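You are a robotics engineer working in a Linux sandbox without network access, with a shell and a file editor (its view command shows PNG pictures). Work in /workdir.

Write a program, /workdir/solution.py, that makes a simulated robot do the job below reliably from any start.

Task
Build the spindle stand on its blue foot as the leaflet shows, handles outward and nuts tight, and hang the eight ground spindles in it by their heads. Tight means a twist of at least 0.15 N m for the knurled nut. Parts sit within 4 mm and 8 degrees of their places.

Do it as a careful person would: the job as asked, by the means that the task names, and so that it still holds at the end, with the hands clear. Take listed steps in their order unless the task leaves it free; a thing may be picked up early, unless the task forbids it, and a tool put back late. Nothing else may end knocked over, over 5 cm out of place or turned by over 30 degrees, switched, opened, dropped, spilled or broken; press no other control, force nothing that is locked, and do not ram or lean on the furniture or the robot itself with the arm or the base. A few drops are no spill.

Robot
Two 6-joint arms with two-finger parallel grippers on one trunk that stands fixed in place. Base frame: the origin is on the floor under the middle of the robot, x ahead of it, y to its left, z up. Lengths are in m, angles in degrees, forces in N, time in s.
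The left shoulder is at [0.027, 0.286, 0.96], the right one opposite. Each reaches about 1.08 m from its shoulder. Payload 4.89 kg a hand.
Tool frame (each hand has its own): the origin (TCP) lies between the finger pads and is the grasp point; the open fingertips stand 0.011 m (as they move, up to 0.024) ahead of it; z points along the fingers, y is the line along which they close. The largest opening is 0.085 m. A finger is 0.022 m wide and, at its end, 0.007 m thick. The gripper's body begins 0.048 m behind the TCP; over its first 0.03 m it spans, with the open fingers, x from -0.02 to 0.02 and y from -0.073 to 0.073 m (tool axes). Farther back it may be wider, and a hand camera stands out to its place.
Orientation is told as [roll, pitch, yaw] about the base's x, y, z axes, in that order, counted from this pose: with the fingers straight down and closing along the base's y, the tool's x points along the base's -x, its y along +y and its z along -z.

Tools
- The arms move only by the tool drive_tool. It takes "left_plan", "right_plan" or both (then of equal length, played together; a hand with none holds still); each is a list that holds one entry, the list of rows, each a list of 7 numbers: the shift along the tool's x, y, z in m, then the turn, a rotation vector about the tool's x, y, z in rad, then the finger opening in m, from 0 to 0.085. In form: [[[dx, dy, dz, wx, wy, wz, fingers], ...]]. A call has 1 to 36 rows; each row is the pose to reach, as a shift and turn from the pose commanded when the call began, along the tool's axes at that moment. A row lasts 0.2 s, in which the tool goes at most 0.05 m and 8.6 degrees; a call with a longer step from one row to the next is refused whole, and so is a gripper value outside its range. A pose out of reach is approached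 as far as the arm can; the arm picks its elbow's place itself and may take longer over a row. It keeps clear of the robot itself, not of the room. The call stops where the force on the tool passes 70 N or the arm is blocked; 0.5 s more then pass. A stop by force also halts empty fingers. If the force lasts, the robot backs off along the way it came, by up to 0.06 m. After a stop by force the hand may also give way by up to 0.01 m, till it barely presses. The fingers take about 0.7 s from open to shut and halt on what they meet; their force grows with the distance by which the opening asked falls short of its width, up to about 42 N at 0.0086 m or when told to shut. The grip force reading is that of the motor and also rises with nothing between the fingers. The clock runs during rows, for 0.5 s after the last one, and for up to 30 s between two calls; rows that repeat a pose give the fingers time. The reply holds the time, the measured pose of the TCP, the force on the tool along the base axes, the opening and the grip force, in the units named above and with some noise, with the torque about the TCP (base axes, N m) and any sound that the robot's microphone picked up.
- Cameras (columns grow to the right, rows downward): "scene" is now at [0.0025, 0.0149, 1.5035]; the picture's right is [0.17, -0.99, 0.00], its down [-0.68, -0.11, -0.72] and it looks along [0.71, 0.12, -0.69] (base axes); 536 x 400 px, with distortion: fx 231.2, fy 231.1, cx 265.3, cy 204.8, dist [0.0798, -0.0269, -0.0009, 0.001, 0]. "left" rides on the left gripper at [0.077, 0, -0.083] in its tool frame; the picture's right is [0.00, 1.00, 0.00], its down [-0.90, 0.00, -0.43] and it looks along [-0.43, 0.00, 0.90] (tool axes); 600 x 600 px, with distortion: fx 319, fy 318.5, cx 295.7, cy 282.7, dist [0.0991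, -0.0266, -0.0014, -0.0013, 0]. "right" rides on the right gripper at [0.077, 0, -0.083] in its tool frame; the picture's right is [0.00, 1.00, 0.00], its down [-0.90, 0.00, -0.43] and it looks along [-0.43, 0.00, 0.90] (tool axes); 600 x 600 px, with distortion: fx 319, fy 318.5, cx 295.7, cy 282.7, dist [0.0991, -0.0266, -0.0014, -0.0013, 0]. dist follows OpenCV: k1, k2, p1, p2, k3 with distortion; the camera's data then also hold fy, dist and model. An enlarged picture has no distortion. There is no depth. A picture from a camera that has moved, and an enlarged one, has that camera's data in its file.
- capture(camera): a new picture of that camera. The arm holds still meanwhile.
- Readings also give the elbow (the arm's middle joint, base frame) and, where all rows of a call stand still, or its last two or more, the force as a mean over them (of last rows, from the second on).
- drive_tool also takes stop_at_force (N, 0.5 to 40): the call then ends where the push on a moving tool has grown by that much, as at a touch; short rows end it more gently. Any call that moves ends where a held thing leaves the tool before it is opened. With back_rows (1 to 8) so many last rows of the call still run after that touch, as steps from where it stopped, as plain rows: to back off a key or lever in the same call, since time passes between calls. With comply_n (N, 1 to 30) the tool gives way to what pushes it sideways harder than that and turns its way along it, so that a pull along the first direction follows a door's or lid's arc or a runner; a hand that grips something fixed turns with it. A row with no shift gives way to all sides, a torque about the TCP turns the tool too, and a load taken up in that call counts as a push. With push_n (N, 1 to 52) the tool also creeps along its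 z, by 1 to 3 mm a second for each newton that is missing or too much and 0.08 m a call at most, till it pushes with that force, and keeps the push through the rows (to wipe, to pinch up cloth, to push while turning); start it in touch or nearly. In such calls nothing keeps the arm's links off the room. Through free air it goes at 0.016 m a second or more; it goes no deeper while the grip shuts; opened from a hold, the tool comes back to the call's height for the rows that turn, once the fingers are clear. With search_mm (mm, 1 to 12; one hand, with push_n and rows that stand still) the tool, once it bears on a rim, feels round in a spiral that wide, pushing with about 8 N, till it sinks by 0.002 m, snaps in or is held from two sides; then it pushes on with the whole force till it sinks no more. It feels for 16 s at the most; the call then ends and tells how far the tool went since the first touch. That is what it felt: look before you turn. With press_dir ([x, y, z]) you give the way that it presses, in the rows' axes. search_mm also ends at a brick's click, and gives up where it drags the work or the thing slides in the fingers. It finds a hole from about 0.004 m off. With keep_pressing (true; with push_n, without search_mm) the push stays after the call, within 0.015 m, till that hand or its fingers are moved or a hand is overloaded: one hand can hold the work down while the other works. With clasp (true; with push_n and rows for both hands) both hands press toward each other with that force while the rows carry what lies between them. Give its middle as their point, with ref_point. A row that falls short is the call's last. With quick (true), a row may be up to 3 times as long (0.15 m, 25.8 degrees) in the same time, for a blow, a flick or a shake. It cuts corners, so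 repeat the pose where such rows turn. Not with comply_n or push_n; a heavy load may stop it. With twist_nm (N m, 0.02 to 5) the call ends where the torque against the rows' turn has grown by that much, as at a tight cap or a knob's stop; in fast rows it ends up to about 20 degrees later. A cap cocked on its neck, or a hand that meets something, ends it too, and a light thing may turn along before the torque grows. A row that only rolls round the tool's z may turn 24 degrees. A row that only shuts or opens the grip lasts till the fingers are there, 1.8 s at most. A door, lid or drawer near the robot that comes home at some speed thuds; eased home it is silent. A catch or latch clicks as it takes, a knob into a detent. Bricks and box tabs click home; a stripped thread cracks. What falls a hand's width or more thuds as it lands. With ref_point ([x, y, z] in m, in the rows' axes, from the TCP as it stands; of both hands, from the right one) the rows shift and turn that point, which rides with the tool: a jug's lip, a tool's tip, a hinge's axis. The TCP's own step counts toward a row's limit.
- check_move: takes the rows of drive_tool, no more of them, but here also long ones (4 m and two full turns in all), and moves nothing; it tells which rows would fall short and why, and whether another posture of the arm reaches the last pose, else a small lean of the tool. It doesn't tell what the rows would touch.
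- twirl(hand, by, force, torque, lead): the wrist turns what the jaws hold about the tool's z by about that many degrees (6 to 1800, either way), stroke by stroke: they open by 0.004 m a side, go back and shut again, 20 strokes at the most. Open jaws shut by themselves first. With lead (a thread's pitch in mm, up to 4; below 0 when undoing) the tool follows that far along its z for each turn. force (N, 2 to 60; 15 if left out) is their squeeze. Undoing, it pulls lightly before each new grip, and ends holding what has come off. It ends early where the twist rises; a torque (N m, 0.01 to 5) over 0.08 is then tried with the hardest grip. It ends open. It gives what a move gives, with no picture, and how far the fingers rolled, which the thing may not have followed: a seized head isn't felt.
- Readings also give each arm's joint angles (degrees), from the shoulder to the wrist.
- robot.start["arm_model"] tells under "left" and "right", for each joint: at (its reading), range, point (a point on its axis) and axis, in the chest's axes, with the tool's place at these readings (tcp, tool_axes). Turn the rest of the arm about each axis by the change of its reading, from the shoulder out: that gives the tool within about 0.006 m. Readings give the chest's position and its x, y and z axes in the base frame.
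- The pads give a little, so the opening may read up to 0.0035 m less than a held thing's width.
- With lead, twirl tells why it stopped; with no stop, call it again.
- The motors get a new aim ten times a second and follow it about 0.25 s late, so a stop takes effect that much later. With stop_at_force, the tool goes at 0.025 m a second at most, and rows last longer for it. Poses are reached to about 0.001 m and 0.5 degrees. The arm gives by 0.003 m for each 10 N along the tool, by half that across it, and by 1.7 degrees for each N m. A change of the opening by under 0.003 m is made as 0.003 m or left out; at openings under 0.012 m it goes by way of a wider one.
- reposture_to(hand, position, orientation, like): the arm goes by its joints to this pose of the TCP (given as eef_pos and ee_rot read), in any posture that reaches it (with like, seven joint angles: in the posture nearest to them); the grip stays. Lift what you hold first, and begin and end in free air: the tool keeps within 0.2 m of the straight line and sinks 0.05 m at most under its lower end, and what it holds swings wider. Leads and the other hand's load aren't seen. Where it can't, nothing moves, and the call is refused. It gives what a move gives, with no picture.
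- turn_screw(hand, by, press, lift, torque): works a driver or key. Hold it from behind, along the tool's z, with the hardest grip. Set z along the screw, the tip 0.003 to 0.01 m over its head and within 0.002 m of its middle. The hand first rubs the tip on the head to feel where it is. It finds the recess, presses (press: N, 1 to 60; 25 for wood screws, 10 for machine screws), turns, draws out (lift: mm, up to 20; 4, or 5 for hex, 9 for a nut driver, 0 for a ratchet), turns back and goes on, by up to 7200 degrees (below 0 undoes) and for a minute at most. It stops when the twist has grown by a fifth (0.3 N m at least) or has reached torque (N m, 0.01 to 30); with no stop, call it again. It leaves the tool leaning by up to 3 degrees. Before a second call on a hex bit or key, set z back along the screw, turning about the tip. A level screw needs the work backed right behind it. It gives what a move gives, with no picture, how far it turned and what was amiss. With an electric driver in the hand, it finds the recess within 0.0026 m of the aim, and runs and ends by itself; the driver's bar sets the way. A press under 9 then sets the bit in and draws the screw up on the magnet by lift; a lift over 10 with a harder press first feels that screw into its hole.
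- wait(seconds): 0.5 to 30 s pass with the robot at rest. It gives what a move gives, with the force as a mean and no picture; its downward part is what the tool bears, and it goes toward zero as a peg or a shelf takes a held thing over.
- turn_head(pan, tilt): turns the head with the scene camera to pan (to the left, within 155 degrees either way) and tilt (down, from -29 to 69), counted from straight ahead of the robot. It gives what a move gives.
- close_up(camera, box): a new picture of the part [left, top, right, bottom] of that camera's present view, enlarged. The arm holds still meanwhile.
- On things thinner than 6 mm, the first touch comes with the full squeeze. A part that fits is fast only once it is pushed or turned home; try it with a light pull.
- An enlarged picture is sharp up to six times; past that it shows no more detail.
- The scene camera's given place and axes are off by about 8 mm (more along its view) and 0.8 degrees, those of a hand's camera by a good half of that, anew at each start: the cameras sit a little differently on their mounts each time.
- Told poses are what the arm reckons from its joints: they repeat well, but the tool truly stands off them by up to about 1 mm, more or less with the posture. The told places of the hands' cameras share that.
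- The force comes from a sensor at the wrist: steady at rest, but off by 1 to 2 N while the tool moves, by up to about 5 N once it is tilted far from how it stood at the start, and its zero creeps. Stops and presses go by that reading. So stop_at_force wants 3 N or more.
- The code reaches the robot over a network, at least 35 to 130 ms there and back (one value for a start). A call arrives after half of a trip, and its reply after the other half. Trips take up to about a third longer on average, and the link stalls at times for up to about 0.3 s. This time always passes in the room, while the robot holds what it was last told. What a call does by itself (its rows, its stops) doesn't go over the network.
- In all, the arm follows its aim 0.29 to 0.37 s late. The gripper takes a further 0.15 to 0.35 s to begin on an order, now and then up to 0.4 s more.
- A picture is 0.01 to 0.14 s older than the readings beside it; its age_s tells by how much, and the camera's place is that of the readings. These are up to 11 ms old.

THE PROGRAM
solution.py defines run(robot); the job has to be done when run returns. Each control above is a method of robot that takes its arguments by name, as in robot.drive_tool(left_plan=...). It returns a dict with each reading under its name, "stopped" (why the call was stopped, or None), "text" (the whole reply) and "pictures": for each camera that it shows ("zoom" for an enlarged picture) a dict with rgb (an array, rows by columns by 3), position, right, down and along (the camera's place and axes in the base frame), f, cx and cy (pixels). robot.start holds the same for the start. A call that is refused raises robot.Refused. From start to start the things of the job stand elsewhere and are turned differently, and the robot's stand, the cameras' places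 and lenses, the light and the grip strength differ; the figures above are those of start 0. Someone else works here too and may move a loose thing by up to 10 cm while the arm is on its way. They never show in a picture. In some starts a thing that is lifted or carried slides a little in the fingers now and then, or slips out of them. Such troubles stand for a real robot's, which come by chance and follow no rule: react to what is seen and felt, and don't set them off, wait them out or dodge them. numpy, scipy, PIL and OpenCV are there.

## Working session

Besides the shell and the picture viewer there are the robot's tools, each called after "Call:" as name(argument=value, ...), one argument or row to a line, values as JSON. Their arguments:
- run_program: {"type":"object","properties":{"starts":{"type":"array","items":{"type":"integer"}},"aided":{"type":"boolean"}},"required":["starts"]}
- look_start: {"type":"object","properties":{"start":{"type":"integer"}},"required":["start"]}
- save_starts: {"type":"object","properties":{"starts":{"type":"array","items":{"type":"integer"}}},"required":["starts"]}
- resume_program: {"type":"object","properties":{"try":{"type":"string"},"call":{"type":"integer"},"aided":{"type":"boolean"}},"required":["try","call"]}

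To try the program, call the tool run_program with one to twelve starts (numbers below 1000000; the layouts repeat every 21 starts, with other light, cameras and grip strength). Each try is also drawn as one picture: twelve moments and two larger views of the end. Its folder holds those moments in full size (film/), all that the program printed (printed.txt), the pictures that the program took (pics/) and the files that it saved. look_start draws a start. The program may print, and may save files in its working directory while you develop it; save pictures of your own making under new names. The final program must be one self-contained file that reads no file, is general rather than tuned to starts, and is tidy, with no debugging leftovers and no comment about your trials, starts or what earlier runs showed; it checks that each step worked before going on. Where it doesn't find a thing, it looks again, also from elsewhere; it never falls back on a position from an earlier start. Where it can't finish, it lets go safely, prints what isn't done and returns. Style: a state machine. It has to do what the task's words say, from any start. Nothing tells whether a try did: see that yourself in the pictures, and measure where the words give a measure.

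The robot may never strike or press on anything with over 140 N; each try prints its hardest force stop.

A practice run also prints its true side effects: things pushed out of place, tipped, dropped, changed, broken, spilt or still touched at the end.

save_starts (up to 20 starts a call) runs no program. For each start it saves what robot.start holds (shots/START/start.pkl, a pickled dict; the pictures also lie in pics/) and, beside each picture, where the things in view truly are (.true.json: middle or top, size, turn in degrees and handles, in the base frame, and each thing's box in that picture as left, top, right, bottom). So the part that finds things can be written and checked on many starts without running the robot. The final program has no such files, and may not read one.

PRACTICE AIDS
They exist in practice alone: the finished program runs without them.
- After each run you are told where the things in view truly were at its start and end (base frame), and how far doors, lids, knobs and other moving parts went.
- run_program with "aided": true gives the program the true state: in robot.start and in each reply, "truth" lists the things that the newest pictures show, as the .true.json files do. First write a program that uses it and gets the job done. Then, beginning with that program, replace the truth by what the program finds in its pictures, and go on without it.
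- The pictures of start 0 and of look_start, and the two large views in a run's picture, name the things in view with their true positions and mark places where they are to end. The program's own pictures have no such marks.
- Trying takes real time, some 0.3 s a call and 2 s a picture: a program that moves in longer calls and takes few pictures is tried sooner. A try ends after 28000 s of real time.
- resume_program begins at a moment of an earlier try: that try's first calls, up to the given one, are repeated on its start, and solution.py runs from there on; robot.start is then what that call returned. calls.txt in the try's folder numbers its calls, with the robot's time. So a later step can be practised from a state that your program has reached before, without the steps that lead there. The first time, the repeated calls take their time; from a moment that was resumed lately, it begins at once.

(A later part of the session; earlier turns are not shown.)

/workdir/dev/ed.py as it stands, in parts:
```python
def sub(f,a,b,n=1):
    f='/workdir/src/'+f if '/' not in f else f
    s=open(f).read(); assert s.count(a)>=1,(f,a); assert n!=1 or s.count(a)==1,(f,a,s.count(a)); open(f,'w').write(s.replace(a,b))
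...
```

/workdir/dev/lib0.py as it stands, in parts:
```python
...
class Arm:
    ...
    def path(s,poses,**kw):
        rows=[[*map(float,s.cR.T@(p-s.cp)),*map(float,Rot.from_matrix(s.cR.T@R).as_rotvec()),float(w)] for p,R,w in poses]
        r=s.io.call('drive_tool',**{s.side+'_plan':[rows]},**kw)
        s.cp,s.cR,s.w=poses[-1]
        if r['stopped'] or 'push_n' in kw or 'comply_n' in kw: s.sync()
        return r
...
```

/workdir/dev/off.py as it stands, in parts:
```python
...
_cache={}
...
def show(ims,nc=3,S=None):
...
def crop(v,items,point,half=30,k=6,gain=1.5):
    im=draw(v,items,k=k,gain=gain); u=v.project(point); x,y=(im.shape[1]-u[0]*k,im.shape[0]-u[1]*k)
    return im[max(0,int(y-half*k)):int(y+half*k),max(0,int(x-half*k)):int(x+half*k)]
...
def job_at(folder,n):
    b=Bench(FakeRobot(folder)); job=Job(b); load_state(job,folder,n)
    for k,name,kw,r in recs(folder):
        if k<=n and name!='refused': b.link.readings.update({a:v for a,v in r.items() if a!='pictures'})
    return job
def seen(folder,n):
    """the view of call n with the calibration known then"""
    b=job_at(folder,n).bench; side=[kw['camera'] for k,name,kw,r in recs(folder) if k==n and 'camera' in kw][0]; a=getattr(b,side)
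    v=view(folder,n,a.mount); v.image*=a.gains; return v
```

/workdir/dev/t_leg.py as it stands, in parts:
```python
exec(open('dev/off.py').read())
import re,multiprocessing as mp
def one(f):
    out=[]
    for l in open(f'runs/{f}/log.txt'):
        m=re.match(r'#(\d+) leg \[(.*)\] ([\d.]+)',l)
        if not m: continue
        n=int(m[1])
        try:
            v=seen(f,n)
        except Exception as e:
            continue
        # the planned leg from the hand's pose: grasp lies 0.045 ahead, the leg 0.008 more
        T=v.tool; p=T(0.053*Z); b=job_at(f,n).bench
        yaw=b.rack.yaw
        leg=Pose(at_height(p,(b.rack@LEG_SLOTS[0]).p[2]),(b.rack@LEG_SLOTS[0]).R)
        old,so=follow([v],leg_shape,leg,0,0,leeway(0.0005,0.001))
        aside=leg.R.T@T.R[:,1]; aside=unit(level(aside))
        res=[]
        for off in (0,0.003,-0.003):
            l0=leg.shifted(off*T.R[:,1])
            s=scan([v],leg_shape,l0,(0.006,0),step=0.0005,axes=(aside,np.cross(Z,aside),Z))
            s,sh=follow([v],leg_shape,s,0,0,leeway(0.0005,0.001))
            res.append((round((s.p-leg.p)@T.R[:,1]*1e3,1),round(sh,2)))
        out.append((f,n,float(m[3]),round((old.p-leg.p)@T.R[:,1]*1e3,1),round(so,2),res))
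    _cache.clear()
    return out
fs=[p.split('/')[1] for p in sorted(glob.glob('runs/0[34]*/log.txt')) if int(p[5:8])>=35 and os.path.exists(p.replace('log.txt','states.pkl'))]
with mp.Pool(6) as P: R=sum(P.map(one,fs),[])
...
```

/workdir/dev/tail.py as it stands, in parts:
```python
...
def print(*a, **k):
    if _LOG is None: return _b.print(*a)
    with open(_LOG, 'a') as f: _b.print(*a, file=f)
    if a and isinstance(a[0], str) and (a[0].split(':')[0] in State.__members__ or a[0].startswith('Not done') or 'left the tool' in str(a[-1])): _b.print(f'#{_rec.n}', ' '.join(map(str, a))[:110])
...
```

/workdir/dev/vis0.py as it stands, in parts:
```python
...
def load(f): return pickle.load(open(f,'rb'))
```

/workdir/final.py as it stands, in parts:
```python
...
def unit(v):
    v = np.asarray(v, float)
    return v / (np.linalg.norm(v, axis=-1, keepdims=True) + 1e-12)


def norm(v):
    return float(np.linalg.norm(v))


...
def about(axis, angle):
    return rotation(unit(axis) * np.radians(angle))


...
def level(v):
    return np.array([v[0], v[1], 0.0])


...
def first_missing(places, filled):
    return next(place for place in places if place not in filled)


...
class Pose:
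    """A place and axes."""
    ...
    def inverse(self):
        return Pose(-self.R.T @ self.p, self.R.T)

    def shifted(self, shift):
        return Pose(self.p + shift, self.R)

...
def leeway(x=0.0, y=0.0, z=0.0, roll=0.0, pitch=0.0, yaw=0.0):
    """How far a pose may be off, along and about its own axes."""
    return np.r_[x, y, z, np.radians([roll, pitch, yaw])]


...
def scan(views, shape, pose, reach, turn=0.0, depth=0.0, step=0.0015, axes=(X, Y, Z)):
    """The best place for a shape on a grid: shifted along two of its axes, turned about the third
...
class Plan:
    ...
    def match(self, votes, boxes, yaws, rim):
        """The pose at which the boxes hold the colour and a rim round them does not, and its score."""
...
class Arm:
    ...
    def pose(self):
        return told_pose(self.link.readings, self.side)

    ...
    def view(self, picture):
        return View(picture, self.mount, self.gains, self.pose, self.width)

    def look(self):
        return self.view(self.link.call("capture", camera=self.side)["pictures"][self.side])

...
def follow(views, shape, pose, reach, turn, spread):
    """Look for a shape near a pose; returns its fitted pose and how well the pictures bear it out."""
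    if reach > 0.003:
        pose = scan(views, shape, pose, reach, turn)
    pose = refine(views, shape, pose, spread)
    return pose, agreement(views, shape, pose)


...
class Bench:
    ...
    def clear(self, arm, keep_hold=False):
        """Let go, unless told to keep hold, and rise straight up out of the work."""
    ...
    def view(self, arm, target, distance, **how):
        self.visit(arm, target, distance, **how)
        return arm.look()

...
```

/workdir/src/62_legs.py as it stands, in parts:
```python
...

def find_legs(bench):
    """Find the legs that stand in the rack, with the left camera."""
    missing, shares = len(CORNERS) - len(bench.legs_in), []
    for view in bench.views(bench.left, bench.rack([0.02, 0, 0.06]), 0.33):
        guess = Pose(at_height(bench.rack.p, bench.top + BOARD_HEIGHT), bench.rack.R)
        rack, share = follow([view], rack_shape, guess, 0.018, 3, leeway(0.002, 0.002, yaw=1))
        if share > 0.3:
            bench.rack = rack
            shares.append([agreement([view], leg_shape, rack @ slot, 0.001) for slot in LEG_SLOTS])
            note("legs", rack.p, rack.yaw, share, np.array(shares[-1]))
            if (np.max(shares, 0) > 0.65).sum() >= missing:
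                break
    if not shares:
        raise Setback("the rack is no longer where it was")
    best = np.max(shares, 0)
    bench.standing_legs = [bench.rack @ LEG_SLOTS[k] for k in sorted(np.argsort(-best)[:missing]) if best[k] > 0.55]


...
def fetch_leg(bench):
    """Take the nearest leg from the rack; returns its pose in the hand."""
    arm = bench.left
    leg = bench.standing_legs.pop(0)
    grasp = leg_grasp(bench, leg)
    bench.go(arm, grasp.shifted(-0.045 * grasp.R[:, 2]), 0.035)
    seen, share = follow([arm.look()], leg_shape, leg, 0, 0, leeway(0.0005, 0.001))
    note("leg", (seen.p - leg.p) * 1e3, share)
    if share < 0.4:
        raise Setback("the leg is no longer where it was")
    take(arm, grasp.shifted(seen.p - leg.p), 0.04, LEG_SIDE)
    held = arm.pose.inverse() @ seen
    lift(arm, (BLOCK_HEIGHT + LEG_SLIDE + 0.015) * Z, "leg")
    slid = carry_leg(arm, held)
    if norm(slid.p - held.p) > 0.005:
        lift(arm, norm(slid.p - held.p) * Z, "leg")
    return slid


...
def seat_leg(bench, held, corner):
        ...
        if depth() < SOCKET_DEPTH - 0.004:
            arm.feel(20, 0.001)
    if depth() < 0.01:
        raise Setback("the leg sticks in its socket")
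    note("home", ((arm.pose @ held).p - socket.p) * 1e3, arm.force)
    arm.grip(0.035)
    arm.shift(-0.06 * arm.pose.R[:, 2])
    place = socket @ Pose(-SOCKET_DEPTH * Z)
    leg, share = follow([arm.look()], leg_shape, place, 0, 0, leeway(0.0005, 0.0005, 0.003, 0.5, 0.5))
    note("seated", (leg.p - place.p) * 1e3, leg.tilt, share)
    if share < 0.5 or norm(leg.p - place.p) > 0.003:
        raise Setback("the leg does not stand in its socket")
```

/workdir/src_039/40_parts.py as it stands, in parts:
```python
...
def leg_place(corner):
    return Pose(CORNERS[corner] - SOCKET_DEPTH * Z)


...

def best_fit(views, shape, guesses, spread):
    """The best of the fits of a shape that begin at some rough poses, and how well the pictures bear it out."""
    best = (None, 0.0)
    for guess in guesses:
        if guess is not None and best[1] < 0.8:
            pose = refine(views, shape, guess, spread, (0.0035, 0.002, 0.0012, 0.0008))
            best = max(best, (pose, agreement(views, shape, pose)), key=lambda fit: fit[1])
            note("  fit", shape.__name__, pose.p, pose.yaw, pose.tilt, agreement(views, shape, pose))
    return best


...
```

```bash
cd /workdir && python3 - <<'E'
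exec(open('dev/ed.py').read())
sub('62_legs.py','''def find_legs(bench):''','''def standing_leg(view, leg, spread):
    """Measure a leg that stands close before the camera; returns its pose and how well the picture bears it out."""
    towards = unit(level(leg.inverse()(view.pose.p)))
    leg = scan([view], leg_shape, leg, (0.006, 0), step=0.0005, axes=(np.cross(Z, towards), towards, Z))
    return follow([view], leg_shape, leg, 0, 0, spread)


def find_legs(bench):''')
sub('62_legs.py','follow([arm.look()], leg_shape, leg, 0, 0, leeway(0.0005, 0.001))','standing_leg(arm.look(), leg, leeway(0.0005, 0.001))')
sub('62_legs.py','follow([arm.look()], leg_shape, place, 0, 0, leeway(0.0005, 0.0005, 0.003, 0.5, 0.5))','standing_leg(arm.look(), place, leeway(0.0005, 0.0005, 0.003, 0.5, 0.5))')
E
sed -n 1,20p src/55_hands.py; sed -n 8,30p src/64_plate.py; sed -n 92,210p src/64_plate.py; sed -n 20,45p src/66_handles.py; sed -n 72,130p src/66_handles.py; cat src/80_review.py
```

```text
# ---------------------------------------------------------------- taking hold


def sight(view, shape, pose, kept, name, reach=0.005):
    """Measure a part again just before it is taken; it may have shifted, but not along `kept`."""
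    start = Pose(pose.p, rotation(swing(Z, kept)))
    inner = start.inverse() @ pose
    moved, share = follow([view], lambda eye: shape(inner.inverse()(eye)).placed(inner), start, reach, 0,
                          leeway(0.002, 0.002))
    note(name, "close", (moved.p - pose.p) * 1e3, share)
    if share < 0.5:
        raise Setback(f"the {name} is no longer where it was")
    return moved @ inner


def take(arm, grasp, approach, width, slack=0.002):
    """Close in along the fingers, feeling for obstacles, and grip a thing of a known width."""
    opening, ahead = arm.opening, grasp.R[:, 2]


def find_plate(bench):
    """Look for the plate, first where it is laid out, and measure it from several sides."""
    arm = bench.left
    for place in ([-0.33, 0.12, 0], [-0.05, 0.05, 0], [-0.3, -0.1, 0]):
        for wide in bench.views(arm, bench.stand(place), 0.4):
            views, patches = [wide], [patch_of(wide, is_yellow, 25)]
            if patches[0] is None:
                continue
            near = wide.at_height(np.argwhere(patches[0]).mean(0)[::-1], bench.top + 0.04)
            for view in bench.views(arm, near, 0.3, FROM_THE_FRONT[::-1]):
                views, patches = views + [view], patches + [patch_of(view, is_yellow, 25)]
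                guess = fit_patches(views, patches, PLATE_CORNERS) if len(views) > 2 else None
                plate, share = best_fit(views, plate_shape, [guess], leeway(0.002, 0.002, 0.003, 1.5, 1, 1))
                if share > 0.5:
                    return plate
    raise Setback("the plate was not found")


def pinch(slant, bite, roll, play=0.0):
    """The hand's pose astride an edge, in a frame on the edge's lower side with y into the plate; and its opening."""
    forward, upward = about(X, -slant) @ Y, about(X, -slant) @ Z
    """Pinch an edge of the plate from a slant and tip it up into the fingers; returns its pose in the hand, or None."""
    arm = bench.left
    if bench.rails is None and plate.tilt < 2 and abs(plate.p[2] - PLATE_THICKNESS - RAIL_HEIGHT - bench.top) < 0.003:
        bench.rails = Pose(plate.p, about(Z, wrap(plate.yaw + 90, 180) - 90))
    edge, how = plate_pinch(bench, plate, loose_handles(bench, arm.look(), plate.p))
    if edge is None:
        return None
    hold, opening = pinch(*how, PINCH_PLAY)
    before, near = (hold @ Pose([0, 0, -back]) for back in (0.047, 0.017))
    bench.go(arm, plate @ edge @ before, opening)
    seen, share = follow([arm.look()], plate_shape, plate, 0, 0, leeway(0.001, 0.001, 0.001, yaw=0.5))
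    note("plate close", (seen.p - plate.p) * 1e3, share)
    if share < 0.4:
        raise Setback("the plate is no longer where it was")
    met = arm.play([seen @ edge @ near.shifted(-0.003 * Z), seen @ edge @ hold], stop_at_force=7)
    if met or arm.grip(0) < PLATE_THICKNESS - 0.002:
        note("met", (arm.pose.p - (seen @ edge @ hold).p) * 1e3, arm.width, arm.force)
        arm.failed_grasps.append(seen @ edge @ hold)
        arm.opening = opening
        arm.move(seen @ edge @ before, step=0.01)
        raise Setback("the fingers could not take hold")
    way, held = tipping(seen, edge, *how)
    arm.play(way)
    note("tipped", arm.width, arm.force, arm.reading("wrist_torque"))
    arm.last_grasp = arm.pose
    arm.load = held(PLATE_POINTS)
    raised = way[-1].turned(swing((way[-1] @ held).R[:, 2], Z) * (seen.tilt < 25)).shifted(0.02 * Z)
    arm.move(raised if bench.allows(arm, raised) else way[-1].shifted(0.03 * Z), step=0.004)
    note("lifted", arm.width, arm.force, arm.reading("wrist_torque"))
    check_hold(arm, PLATE_THICKNESS, "plate")
    return held


def hold_by_holes(bench, plate):
    """A hold with a corner of each fingertip over one of two middle holes, its opening, and its place on the rails."""
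    arm, things = bench.left, bench.all_things(bench.left)
    rails = bench.rails or Pose(bench.stand([-0.33, 0.12, 0]), bench.stand.R)
    rails = Pose(at_height(rails.p, bench.top + RAIL_HEIGHT + PLATE_THICKNESS), rails.R)
    for lean, pair, head in product((45, 35), ([1, 5], [2, 6], [1, 2], [5, 6]), (90, -90)):
        across = HOLES[pair[0]] - HOLES[pair[1]]
        axes, opening = tool_axes(heading(across) + head, lean, 180), norm(across) - 0.0075
        hold = Pose(HOLES[pair].mean(0) - axes @ [-0.011, 0, fingertip_lead(opening)], axes)
        way = [(plate @ hold).shifted(up * Z) for up in (0.0, 0.03, 0.06)]
        if arm.failed_at(way[0]) or room(way, opening, things).min() < 0.002 or not bench.allows(arm, *way[::2]):
            continue
        for turn in sorted((0, 180, 15, -15, 165, 195), key=lambda turn: abs(wrap(rails.yaw + turn - plate.yaw)) // 90):
            place = rails @ Pose(np.zeros(3), about(Z, turn)) @ hold
            if bench.allows(arm, place, place.shifted(0.04 * Z)):
                note("by holes", lean, pair, head, turn)
                return hold, opening, place
    raise Setback("there is no way to take hold of the plate")


def move_plate(bench, plate):
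    """Lift a plate that lies too low to be pinched by two of its holes, and lay it on its rails."""
    arm = bench.left
    hold, opening, place = hold_by_holes(bench, plate)
    bench.go(arm, (plate @ hold).shifted(0.02 * Z), opening)
    seen, share = follow([arm.look()], plate_shape, plate, 0, 0, leeway(0.001, 0.001, yaw=0.5))
    note("plate close", (seen.p - plate.p) * 1e3, share, arm.width)
    if share < 0.4:
        raise Setback("the plate is no longer where it was")
    arm.failed_grasps.append(seen @ hold)
    arm.settle(seen @ hold.shifted(0.002 * Z), within=0.0003, askew=0.3, along=seen.R[:, 2])
    arm.press(-seen.R[:, 2], 15, rows=8)
    note("pressed", arm.width, (arm.pose.p - (seen @ hold).p) * 1e3, arm.force)
    arm.opening = 0
    arm.press(-seen.R[:, 2], 15, rows=8)
    note("pressed", arm.width, (arm.pose.p - (seen @ hold).p) * 1e3, arm.force)
    arm.last_grasp, arm.load = arm.pose, hold.inverse()(PLATE_POINTS)
    arm.shift(0.03 * Z, step=0.003)
    note("lifted", arm.width, arm.force)
    check_hold(arm, opening - 0.0015, "plate")
    arm.failed_grasps.pop()
    set_down(bench, arm, place.shifted(-0.004 * Z))


def seat_plate(bench, held):
    """Lower the plate over the four studs, guided by the right camera."""
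    arm, eye = bench.left, bench.right
    middle = bench.stand(PLATE_TOP * Z)
    views = [bench.view(eye, middle, 0.3, lean=20, turn=turn) for turn in (-10, 35)]
    stand, share = follow(views, foot_with(bench.legs_in), bench.stand, 0.006, 1, leeway(0.002, 0.002, 0.001, yaw=1))
    note("stand by right", stand.p, stand.yaw, share)
    if share < 0.5:
        raise Setback("the stand is no longer where it was")
    over = over_studs(bench, held)
    if over is None:
        raise Setback("the hand cannot bring the plate over the studs")
    over = stand @ bench.stand.inverse() @ over
    bench.go(arm, over @ held.inverse())
    for allowed in (0.001, 0.001, 0.001, 0.0013, 0.0013, 0.0016, 0.0016):
        check_hold(arm, PLATE_THICKNESS, "plate")
        view = eye.look()
        plate = scan([view], plate_shape, arm.pose @ held, 0.012, 4, 0.005)
        plate, share = follow([view], plate_shape, plate, 0, 0, leeway(0.002, 0.002, 0.003, 2, 2, 2))
        held = arm.pose.inverse() @ plate
        miss = max(norm(level(plate(corner) - over(corner))) for corner in CORNERS)
        note("plate in hand", (plate.p - over.p) * 1e3, plate.yaw - over.yaw, plate.tilt, share, miss)
        if miss > allowed or plate.tilt > 700 * allowed:
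            arm.settle(over @ held.inverse(), held.p, within=0.0004, askew=0.3)
            continue
        arm.shift(-0.041 * Z, step=0.005, stop_at_force=8)
        note("lowered", ((arm.pose @ held).p - stand.p) * 1e3, arm.force, arm.reading("wrist_torque"))
        if (arm.pose @ held).p[2] < stand.p[2] + STUD_TIP - 0.008:
            break
        arm.move(over @ held.inverse(), step=0.01)
    else:
        raise Setback("the plate would not go over the studs")
    arm.grip(0.03)
    arm.shift(-0.05 * arm.pose.R[:, 2])
    place = stand @ Pose(PLATE_TOP * Z)
    plate, share = follow([eye.look()], plate_shape, place, 0, 0, leeway(0.002, 0.002, 0.003, 2, 2, 2))
    note("plate seated", (plate.p - place.p) * 1e3, plate.tilt, share)
    if share < 0.45 or norm(plate.p - place.p) > 0.004 or plate.tilt > 2:
        raise Setback("the plate does not lie on the legs")
def handle_guesses(views, flat):
    """Rough poses of a handle: by its outline, and at some tilts from the place where it would lie flat."""
    yield fit_patches(views, [patch_of(view, is_green, near=flat.p) for view in views], HANDLE_CORNERS)
    for roll, pitch in ((0, 0), (12, 0), (-12, 0), (0, 15), (0, -15)):
        yield scan(views[::-1], handle_shape, displaced(flat, leeway(roll=roll, pitch=pitch)), 0.006, 4, 0.009)


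def find_handle(bench):
    """Find a handle that is not in its place, and measure it from several sides."""
    arm = bench.left
    for place in ([-0.33, 0.0, 0], [0.0, 0.0, 0], [-0.5, 0.0, 0]):
        target = at_height(bench.stand(place), bench.top)
        for wide in bench.views(arm, target, 0.38):
            flat, views = handle_in(bench, wide, target, 0.33), []
            for view in bench.views(arm, flat.p, 0.27, ((25, -40, 1), (0, 0, 1), (25, 40, 1))) if flat else []:
                views.append(view)
                flat = handle_in(bench, view, flat.p, 0.17) or flat
                guesses = handle_guesses(views, flat) if len(views) > 1 else []
                handle, share = best_fit(views, handle_shape, guesses, leeway(0.003, 0.003, 0.003, 6, 8, 3))
                if share > (0.7 if len(views) == 2 else 0.55):
                    return handle
    raise Setback("no handle was found")


def handle_place(stand, end):
    """The pose of the handle at one end (1 or -1) of the stand, its loop outward."""
                return grasp, opening, hold.inverse(), end
    raise Setback("there is no way to take hold of the handle")


def fetch_handle(bench):
    """Take a handle by its bar; returns its pose in the hand and the end of the stand that it is for."""
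    arm, handle = bench.left, find_handle(bench)
    grasp, opening, held, end = handle_grasp(bench, handle)
    bench.go(arm, grasp.shifted(-0.03 * grasp.R[:, 2]), opening)
    seen, share = follow([arm.look()], handle_shape, handle, 0, 0, leeway(0.001, 0.001, yaw=1))
    note("handle close", (seen.p - handle.p) * 1e3, share)
    if share < 0.4:
        raise Setback("the handle is no longer where it was")
    take(arm, seen @ handle.inverse() @ grasp, 0.03, BAR_WIDTH, slack=0.005)
    arm.load = held(np.array(list(product((0.0, 0.033), np.linspace(-0.058, 0.058, 5), (-0.005,)))))
    lift(arm, 0.03 * unit(Z - arm.pose.R[:, 2]), "handle")
    return held, end


def handle_in_hand(view, handle):
    """Measure the handle in the fingers, in which it may have slid down or tipped."""
    guesses = [displaced(handle, leeway(z=z, roll=roll)) for roll, z in product((0, 6, -6), (0, -0.003, -0.006, -0.009, 0.003))]
    fits = [follow([view], handle_shape, guess, 0.007, 1, leeway(0.002, 0.002, 0.002, 3, 1, 1)) for guess in guesses]
    return max(fits, key=lambda fit: fit[1] - 0.005 * turn_between(fit[0], handle))[0]


def seat_handle(bench, held, end):
    """Lower the handle in the hand over the two studs at one end of the stand."""
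    arm = bench.left
    above = STUD_TIP - PLATE_TOP + 0.005

    def hand_over():
        return handle_place(bench.stand, end).shifted(above * Z) @ held.inverse()

    bench.go(arm, hand_over())
    for _ in range(6):
        check_hold(arm, BAR_WIDTH, "handle")
        view = arm.look()
        bench.follow_plate(view)
        held = arm.pose.inverse() @ handle_in_hand(view, arm.pose @ held)
        arm.settle(hand_over(), held.p, within=0.0004)
        arm.shift(-(above + 0.003) * Z, step=0.005, stop_at_force=6)
        height = ((arm.pose @ held).p - handle_place(bench.stand, end).p)[2]
        note("lowered", ((arm.pose @ held).p - handle_place(bench.stand, end).p) * 1e3, arm.force, arm.reading("wrist_torque"))
        if height < 0.012:
            break
        arm.move(hand_over(), step=0.01)
    else:
        raise Setback("the handle would not go over the studs")
    arm.grip(0.03)
    arm.shift(0.05 * Z)
    place = handle_place(bench.stand, end)
    handle, share = follow([arm.look()], handle_shape, place, 0, 0, leeway(0.001, 0.001, 0.002, 2, 2, 1))
    note("handle seated", (handle.p - place.p) * 1e3, handle.tilt, share)
    if share < 0.4 or norm(handle.p - place.p) > 0.003:
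        raise Setback("the handle does not lie on the plate")


# ---------------------------------------------------------------- looking over the stand


def stand_by_plate(bench, view):
    """The stand's pose if a picture shows the plate lying on its legs, else None."""
    middle, shape = bench.stand(PLATE_TOP * Z), plate_with(bench.handles_on, bench.spindles_in)
    plate, score = find_flat([view], is_yellow, [(0.0, 0.0, 0.085, 0.064)], middle, 0.2, 0.004,
                             bench.stand.yaw + np.arange(-90, 90, 3), 0.012)
    plate, share = follow([view], shape, plate, 0.027, 3, leeway(0.002, 0.002, yaw=1))
    note("stand by yellow", score, plate.p, plate.yaw, share)
    return plate @ Pose(-PLATE_TOP * Z) if score > 0.5 and share > 0.42 else None


def locate_stand(bench, arm):
    """Find the stand again, wherever it has got to, and see whether the plate lies on it."""
    for view in bench.views(arm, bench.stand(0.06 * Z), 0.33, FROM_THE_FRONT + FROM_ALL_ROUND):
        stand = stand_by_plate(bench, view) if len(bench.legs_in) == len(CORNERS) else None
        if stand is not None:
            bench.stand, bench.plate_on = stand, True
            return
        foot = None if bench.plate_on else bench.foot_in(view, bench.stand.p, 0.3)
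        if foot is not None:
            bench.stand = Pose(at_height(foot.p, bench.stand.p[2]), about(Z, foot.yaw))
            return
    raise Setback("the stand was not found")


def sits(views, shape, place):
    """Whether the pictures show a part in its place."""
    pose, share = follow(views, shape, place, 0, 0, leeway(0.0005, 0.0005, 0.002))
    note("  sits", shape.__name__, (pose.p - place.p) * 1e3, share)
    return share > 0.55 and norm(pose.p - place.p) < 0.0035


def review_legs(bench, arm):
    """Take stock of the legs that stand in their sockets."""
    views = [bench.view(arm, bench.stand(0.06 * Z), 0.3, lean=lean, turn=turn) for lean, turn in ((20, -25), (35, 25))]
    bench.legs_in = [k for k in range(len(CORNERS)) if sits(views, leg_shape, bench.stand @ leg_place(k))]


def parts_at_end(bench, view, end):
    """The parts that a picture shows in their places at one end of the plate."""
    plate = bench.stand @ Pose(PLATE_TOP * Z)
    plate = follow([view], plate_with(bench.handles_on, bench.spindles_in), plate, 0.005, 0, leeway(0.002, 0.002))[0]
    stand = plate @ Pose(-PLATE_TOP * Z)
    marks = handle_place(stand, end)([[x, y, z] for x, z in ((-0.005, 0), (0.005, 0), (0.0335, -0.003))
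                                      for y in np.linspace(-0.02, 0.02, 7)])
    green = is_green(sample(view.image, view.project(marks))).mean()
    found = {("handle", end)} if green > (0.5 if end in bench.handles_on else 0.85) else set()
    found |= {("nut", k) for k, corner in enumerate(CORNERS)
              if corner[0] * end > 0 and nut_on_stud(view, nut_seat(stand, k)) is not None}
    return found | {("spindle", k) for k, hole in enumerate(HOLES)
                    if hole[0] * end > 0 and hangs(view, stand(hole + PLATE_TOP * Z))}


def review_top(bench, arm):
    """Take stock of the parts on the plate; one that seems to be missing is looked for from other sides."""
    expected = {*product(["handle"], bench.handles_on), *product(["nut"], bench.nuts_on),
                *product(["spindle"], bench.spindles_in)}
    found = set()
    for lean, turn in ((0, 0), (20, 35), (20, -35)):
        for end in HANDLE_ENDS:
            bench.visit(arm, bench.stand([0.06 * end, 0, PLATE_TOP]), 0.22, lean=lean, turn=turn)
            view = arm.look_at(bench.stand([[x * end, y, HANDLE_TOP] for x in (0, 0.135) for y in (-0.065, 0.065)]))
            found |= parts_at_end(bench, view, end)
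        if expected <= found:
            break
    bench.handles_on, bench.nuts_on, bench.spindles_in = (sorted(k for name, k in found if name == kind)
                                                          for kind in ("handle", "nut", "spindle"))
    bench.nuts_tight = [k for k in bench.nuts_on if k in bench.nuts_tight]


def review_stand(bench, arm):
    """Take stock of the parts that are in their places."""
    locate_stand(bench, arm)
    if bench.plate_on:
        review_top(bench, arm)
    elif len(bench.legs_in) < len(CORNERS):
        review_legs(bench, arm)
    note("review", bench.legs_in, bench.plate_on, bench.handles_on, bench.nuts_on, bench.nuts_tight, bench.spindles_in)
```

```bash
cd /workdir && grep "handle close" runs/0[34]*/log.txt | awk '$NF<0.7' | cut -c1-120; echo; grep -h "handle close" runs/0[34]*/log.txt | awk '$NF>=0.7' | sed 's/.*\[//; s/\].*//' | awk '{print sqrt($1*$1+$2*$2)}' | sort -n | tail -8 | tr '\n' ' '; echo; grep -h "plate close" runs/0[34]*/log.txt | awk '$NF>=0.7' | sed 's/.*\[//; s/\].*//' | awk '{print sqrt($1*$1+$2*$2)}' | sort -n | tail -8 | tr '\n' ' '; echo;  grep -h "handle seated" runs/0[34]*/log.txt | sed 's/.*\[//; s/\].*//' | awk '{print sqrt($1*$1+$2*$2+$3*$3)}' | sort -n | tail -8 | tr '\n' ' '; echo; grep -h "plate seated" runs/0[34]*/log.txt | sed 's/.*\[//; s/\].*//' | awk '{print sqrt($1*$1+$2*$2+$3*$3)}' | sort -n | tail -8 | tr '\n' ' '; echo; grep -h "^#[0-9]* hole " runs/0[34]*/log.txt | head -3; grep -h "stand by plate" runs/0[34]*/log.txt | awk '$NF<0.62' | cut -c1-120
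```

```text
runs/030_start104/log.txt:#260 handle close [0.2007 0.2041 0.0002] 0.6923
runs/035_start121/log.txt:#312 handle close [-0.2085  0.0417 -0.0008] 0.2051
runs/035_start121/log.txt:#718 handle close [ 0.0495  0.3229 -0.0045] 0.6667
runs/035_start121/log.txt:#799 handle close [ 0.1468  0.0513 -0.001 ] 0.6795
runs/035_start122/log.txt:#233 handle close [-0.2036 -0.0765  0.0023] 0.0641
runs/040_start1001/log.txt:#220 handle close [ 0.1606 -0.0313  0.0086] 0.1538
runs/040_start210/log.txt:#237 handle close [0. 0. 0.] 0.0
runs/044_start327/log.txt:#211 handle close [ 0.0189 -0.0183 -0.0006] 0.0256
runs/044_start333/log.txt:#295 handle close [ 0.1506 -0.2462  0.046 ] 0.1154
runs/044_start336/log.txt:#233 handle close [ 0.0024 -0.1337  0.0013] 0.0641

0.842469 0.842597 0.856141 0.895115 0.97143 1.00036 1.01942 1.267 
0.691114 0.774271 0.784123 0.823325 0.834542 0.886621 0.905428 1.08897 
1.0656 1.0761 1.09979 1.10801 1.13019 1.13067 1.22624 1.35479 
1.29334 1.29498 1.33051 1.36329 1.3947 1.42789 1.52497 1.68999 
#572 hole [ 0.1474 -0.3302  0.    ] 0.9583
#606 hole [ 0.1715 -0.1255  0.    ] 0.9583
#645 hole [-0.0979  0.1332  0.    ] 0.9583
#430 stand by plate [-0.3569 -0.3024  0.    ] 0.0734 0.5897
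#403 stand by plate [-0.1127  0.1001  0.    ] -0.038 0.5641
#412 stand by plate [-0.0779  0.381   0.    ] -0.6277 0.6
#589 stand by plate [-0.3898 -1.1198  0.    ] 0.0135 0.5263
#602 stand by plate [-0.2115  0.9272  0.    ] -0.0239 0.5875
#758 stand by plate [ 0.395  -0.2001  0.    ] 0.589 0.6173
#433 stand by plate [ 0.1096 -0.8621  0.    ] 0.0238 0.4398
#442 stand by plate [-0.5159  0.5922  0.    ] -0.8192 0.4706
#482 stand by plate [ 0.0177 -0.6201  0.    ] -0.7794 0.4348
#423 stand by plate [0.2242 0.0877 0.    ] 0.6225 0.5139
#438 stand by plate [-0.1529 -0.4205  0.    ] -0.018 0.5962
#451 stand by plate [ 0.404  -0.0216  0.    ] -0.7065 0.5763
```

```bash
cd /workdir && python3 - <<'E'
exec(open('dev/ed.py').read())
sub('40_parts.py','''def best_fit(views, shape, guesses, spread):''','''def close_fit(view, shape, pose, spread):
    """Measure a part from close by; where it does not show at its pose, a clear fit a little way off counts."""
    there, beside = (follow([view], shape, pose, reach, 0, spread) for reach in (0, 0.006))
    return beside if there[1] < 0.55 and beside[1] > 0.65 else there


def best_fit(views, shape, guesses, spread):''')
sub('64_plate.py','follow([arm.look()], plate_shape, plate, 0, 0, leeway(0.001, 0.001, 0.001, yaw=0.5))','close_fit(arm.look(), plate_shape, plate, leeway(0.001, 0.001, 0.001, yaw=0.5))')
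sub('64_plate.py','follow([arm.look()], plate_shape, plate, 0, 0, leeway(0.001, 0.001, yaw=0.5))','close_fit(arm.look(), plate_shape, plate, leeway(0.001, 0.001, yaw=0.5))')
sub('66_handles.py','follow([arm.look()], handle_shape, handle, 0, 0, leeway(0.001, 0.001, yaw=1))','close_fit(arm.look(), handle_shape, handle, leeway(0.001, 0.001, yaw=1))')
E
cat > dev/t_leg2.py <<'E'
exec(open('dev/off.py').read())
import re,multiprocessing as mp
def one(f):
    out=[]; L=open(f'runs/{f}/log.txt').read().split('\n'); last=None
    for l in L:
        m=re.match(r'#(\d+) hover \[(.*)\]',l)
        if m: last=np.array(m[2].split(),float)/1e3
        m=re.match(r'#(\d+) seated \[(.*)\] ([\d.]+) ([\d.]+)',l)
        if m:
            n=int(m[1])
            try: v=seen(f,n); b=job_at(f,n-1).bench
            except Exception: continue
            k=first_missing(range(4),b.legs_in)
            place=(b.stand@leg_place(k)).shifted(last)
            sp=leeway(0.0005,0.0005,0.003,0.5,0.5)
            old,so=follow([v],leg_shape,place,0,0,sp); new,sn=standing_leg(v,place,sp)
            out.append(('leg',f,n,float(m[4]),round(so,2),round(sn,2),round(norm(new.p-place.p)*1e3,1)))
        m=re.match(r'#(\d+) +fit (handle|plate)_shape \[(.*)\] (\S+) (\S+) ([\d.]+)',l)
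        if m: fit=(m[2],Pose(np.array(m[3].split(),float),about(Z,float(m[4]))),float(m[5]))
        m=re.match(r'#(\d+) (handle|plate) close \[(.*)\] ([\d.]+)',l)
        if m and fit[0]==m[2] and fit[2]<1.0:
            n=int(m[1])
            try: v=seen(f,n)
            except Exception: continue
            shape=handle_shape if m[2]=='handle' else plate_shape; r=[]
            for off in ([0,0,0],[0.003,0.001,0],[-0.002,-0.003,0]):
                s,sh=close_fit(v,shape,fit[1].shifted(np.array(off)),leeway(0.001,0.001,yaw=1)); r.append((round(sh,2),round(norm(s.p-fit[1].p)*1e3,1)))
            out.append((m[2],f,n,float(m[4]),r))
    _cache.clear()
    return out
fs=[p.split('/')[1] for p in sorted(glob.glob('runs/0[34]*/log.txt')) if int(p[5:8])>=39 and os.path.exists(p.replace('log.txt','states.pkl'))]
with mp.Pool(2) as P: R=sum(P.map(one,fs),[])
A=[r for r in R if r[0]=='leg']; print(len(A))
for r in sorted(A,key=lambda r:r[5])[:6]: print(r)
for r in sorted(A,key=lambda r:-r[6])[:4]: print(r)
A=[r for r in R if r[0]!='leg']; print(len(A), 'ok at offsets', sum(all(x[0]>0.55 and x[1]<1.6 for x in r[4]) for r in A))
for r in A:
    if not all(x[0]>0.55 and x[1]<1.6 for x in r[4]): print(r)
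E
timeout 570 python3 dev/t_leg2.py 2>&1 | sed 's/np.float64//g' | tail -50
```

```text
148
('leg', '048_start355', 184, 0.6111, (0.61), (0.61), 0.4)
('leg', '039_start138', 131, 0.7963, (0.85), (0.7), 0.5)
('leg', '039_start139', 131, 0.8148, (0.72), (0.72), 0.5)
('leg', '040_start1001', 115, 0.7963, (0.78), (0.74), 0.4)
('leg', '044_start333', 99, 0.8519, (0.89), (0.74), 0.6)
('leg', '044_start333', 142, 0.8519, (0.74), (0.74), 0.2)
('leg', '039_start132', 138, 0.7778, (0.83), (0.89), 1.3)
('leg', '039_start144', 134, 0.8889, (0.8), (0.85), 1.0)
('leg', '040_start206', 129, 0.7963, (0.83), (0.91), 0.9)
('leg', '044_start334', 116, 0.7963, (0.8), (0.78), 0.9)
53 ok at offsets 43
('handle', '039_start131', 242, 0.9615, [((0.91), 0.3), ((0.91), 0.3), ((0.67), 2.5)])
('plate', '039_start137', 191, 0.9521, [((0.79), 1.6), ((0.8), 1.7), ((0.8), 1.7)])
('handle', '039_start141', 233, 0.9351, [((0.9), 0.4), ((0.9), 0.4), ((0.56), 4.0)])
('handle', '040_start1000', 240, 0.9231, [((0.88), 0.5), ((0.88), 0.5), ((0.64), 3.5)])
('handle', '040_start210', 237, 0.0, [((0.0), 0.0), ((0.0), 3.2), ((0.0), 3.6)])
('handle', '040_start215', 300, 0.9359, [((0.88), 0.1), ((0.88), 0.1), ((0.62), 2.5)])
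('handle', '044_start329', 239, 0.9487, [((0.91), 0.2), ((0.92), 0.2), ((0.62), 2.6)])
('handle', '044_start330', 258, 0.8846, [((0.86), 0.4), ((0.86), 0.4), ((0.67), 3.3)])
('handle', '044_start332', 249, 0.8077, [((0.82), 0.3), ((0.82), 0.3), ((0.59), 3.2)])
('handle', '044_start336', 233, 0.0641, [((0.06), 0.1), ((0.04), 3.3), ((0.01), 3.5)])
```

```bash
cd /workdir && python3 - <<'E'
exec(open('dev/off.py').read())
f='048_start355'; n=184
v=seen(f,n); b=job_at(f,n-1).bench; place=b.stand@leg_place(3)
s,sh=standing_leg(v,place,leeway(0.0005,0.0005,0.003,0.5,0.5))
ims=[crop(v,[(leg_shape,s)],s(0.1*Z),half=150,k=2,gain=1.3)]
ps=sorted(glob.glob('runs/047_start355/pics/*_left.json'))
import json
sel=[]
for p in ps:
    j=json.load(open(p)); 
    if norm(np.array(j['position'])-v.told.p)<0.02 and np.dot(j['along'],v.told.R[:,2])>0.97: sel.append(p)
print(sel)
for p in sel[-2:]: ims.append(cv2.imread(p[:-4]+'png')[::-1,::-1,::-1]*1.3)
show(ims,3,600)
E
```

```text
['runs/047_start355/pics/192_left.json']
```

View /workdir/pics/m.png

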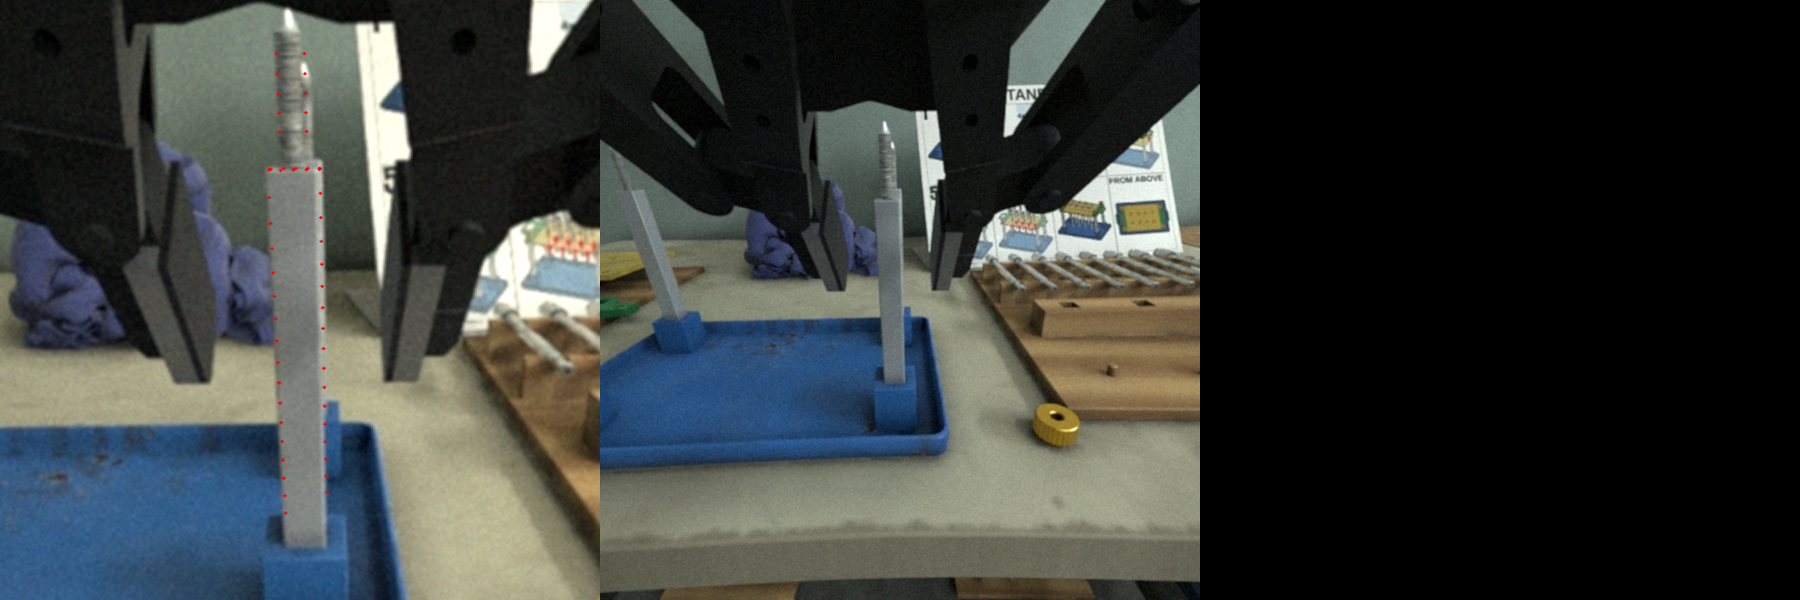

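```bash
cd /workdir && python3 dev/final.py | tail -3 && cp final.py solution.py && cp final.py final_049.py && diff final_047.py solution.py
```

```text
never used: set()
undefined: set()
long lines: [] lines 3194
955a956,961
> def close_fit(view, shape, pose, spread):
>     """Measure a part from close by; where it does not show at its pose, a clear fit a little way off counts."""
>     there, beside = (follow([view], shape, pose, reach, 0, spread) for reach in (0, 0.006))
>     return beside if there[1] < 0.55 and beside[1] > 0.65 else there
> 
> 
1761a1768,1774
> def standing_leg(view, leg, spread):
>     """Measure a leg that stands close before the camera; returns its pose and how well the picture bears it out."""
>     towards = unit(level(leg.inverse()(view.pose.p)))
>     leg = scan([view], leg_shape, leg, (0.006, 0), step=0.0005, axes=(np.cross(Z, towards), towards, Z))
>     return follow([view], leg_shape, leg, 0, 0, spread)
> 
> 
1807c1820
<     seen, share = follow([arm.look()], leg_shape, leg, 0, 0, leeway(0.0005, 0.001))
---
>     seen, share = standing_leg(arm.look(), leg, leeway(0.0005, 0.001))
1887c1900
<     leg, share = follow([arm.look()], leg_shape, place, 0, 0, leeway(0.0005, 0.0005, 0.003, 0.5, 0.5))
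---
>     leg, share = standing_leg(arm.look(), place, leeway(0.0005, 0.0005, 0.003, 0.5, 0.5))
1990c2003
<     seen, share = follow([arm.look()], plate_shape, plate, 0, 0, leeway(0.001, 0.001, 0.001, yaw=0.5))
---
>     seen, share = close_fit(arm.look(), plate_shape, plate, leeway(0.001, 0.001, 0.001, yaw=0.5))
2033c2046
<     seen, share = follow([arm.look()], plate_shape, plate, 0, 0, leeway(0.001, 0.001, yaw=0.5))
---
>     seen, share = close_fit(arm.look(), plate_shape, plate, leeway(0.001, 0.001, yaw=0.5))
2161c2174
<     seen, share = follow([arm.look()], handle_shape, handle, 0, 0, leeway(0.001, 0.001, yaw=1))
---
>     seen, share = close_fit(arm.look(), handle_shape, handle, leeway(0.001, 0.001, yaw=1))
```

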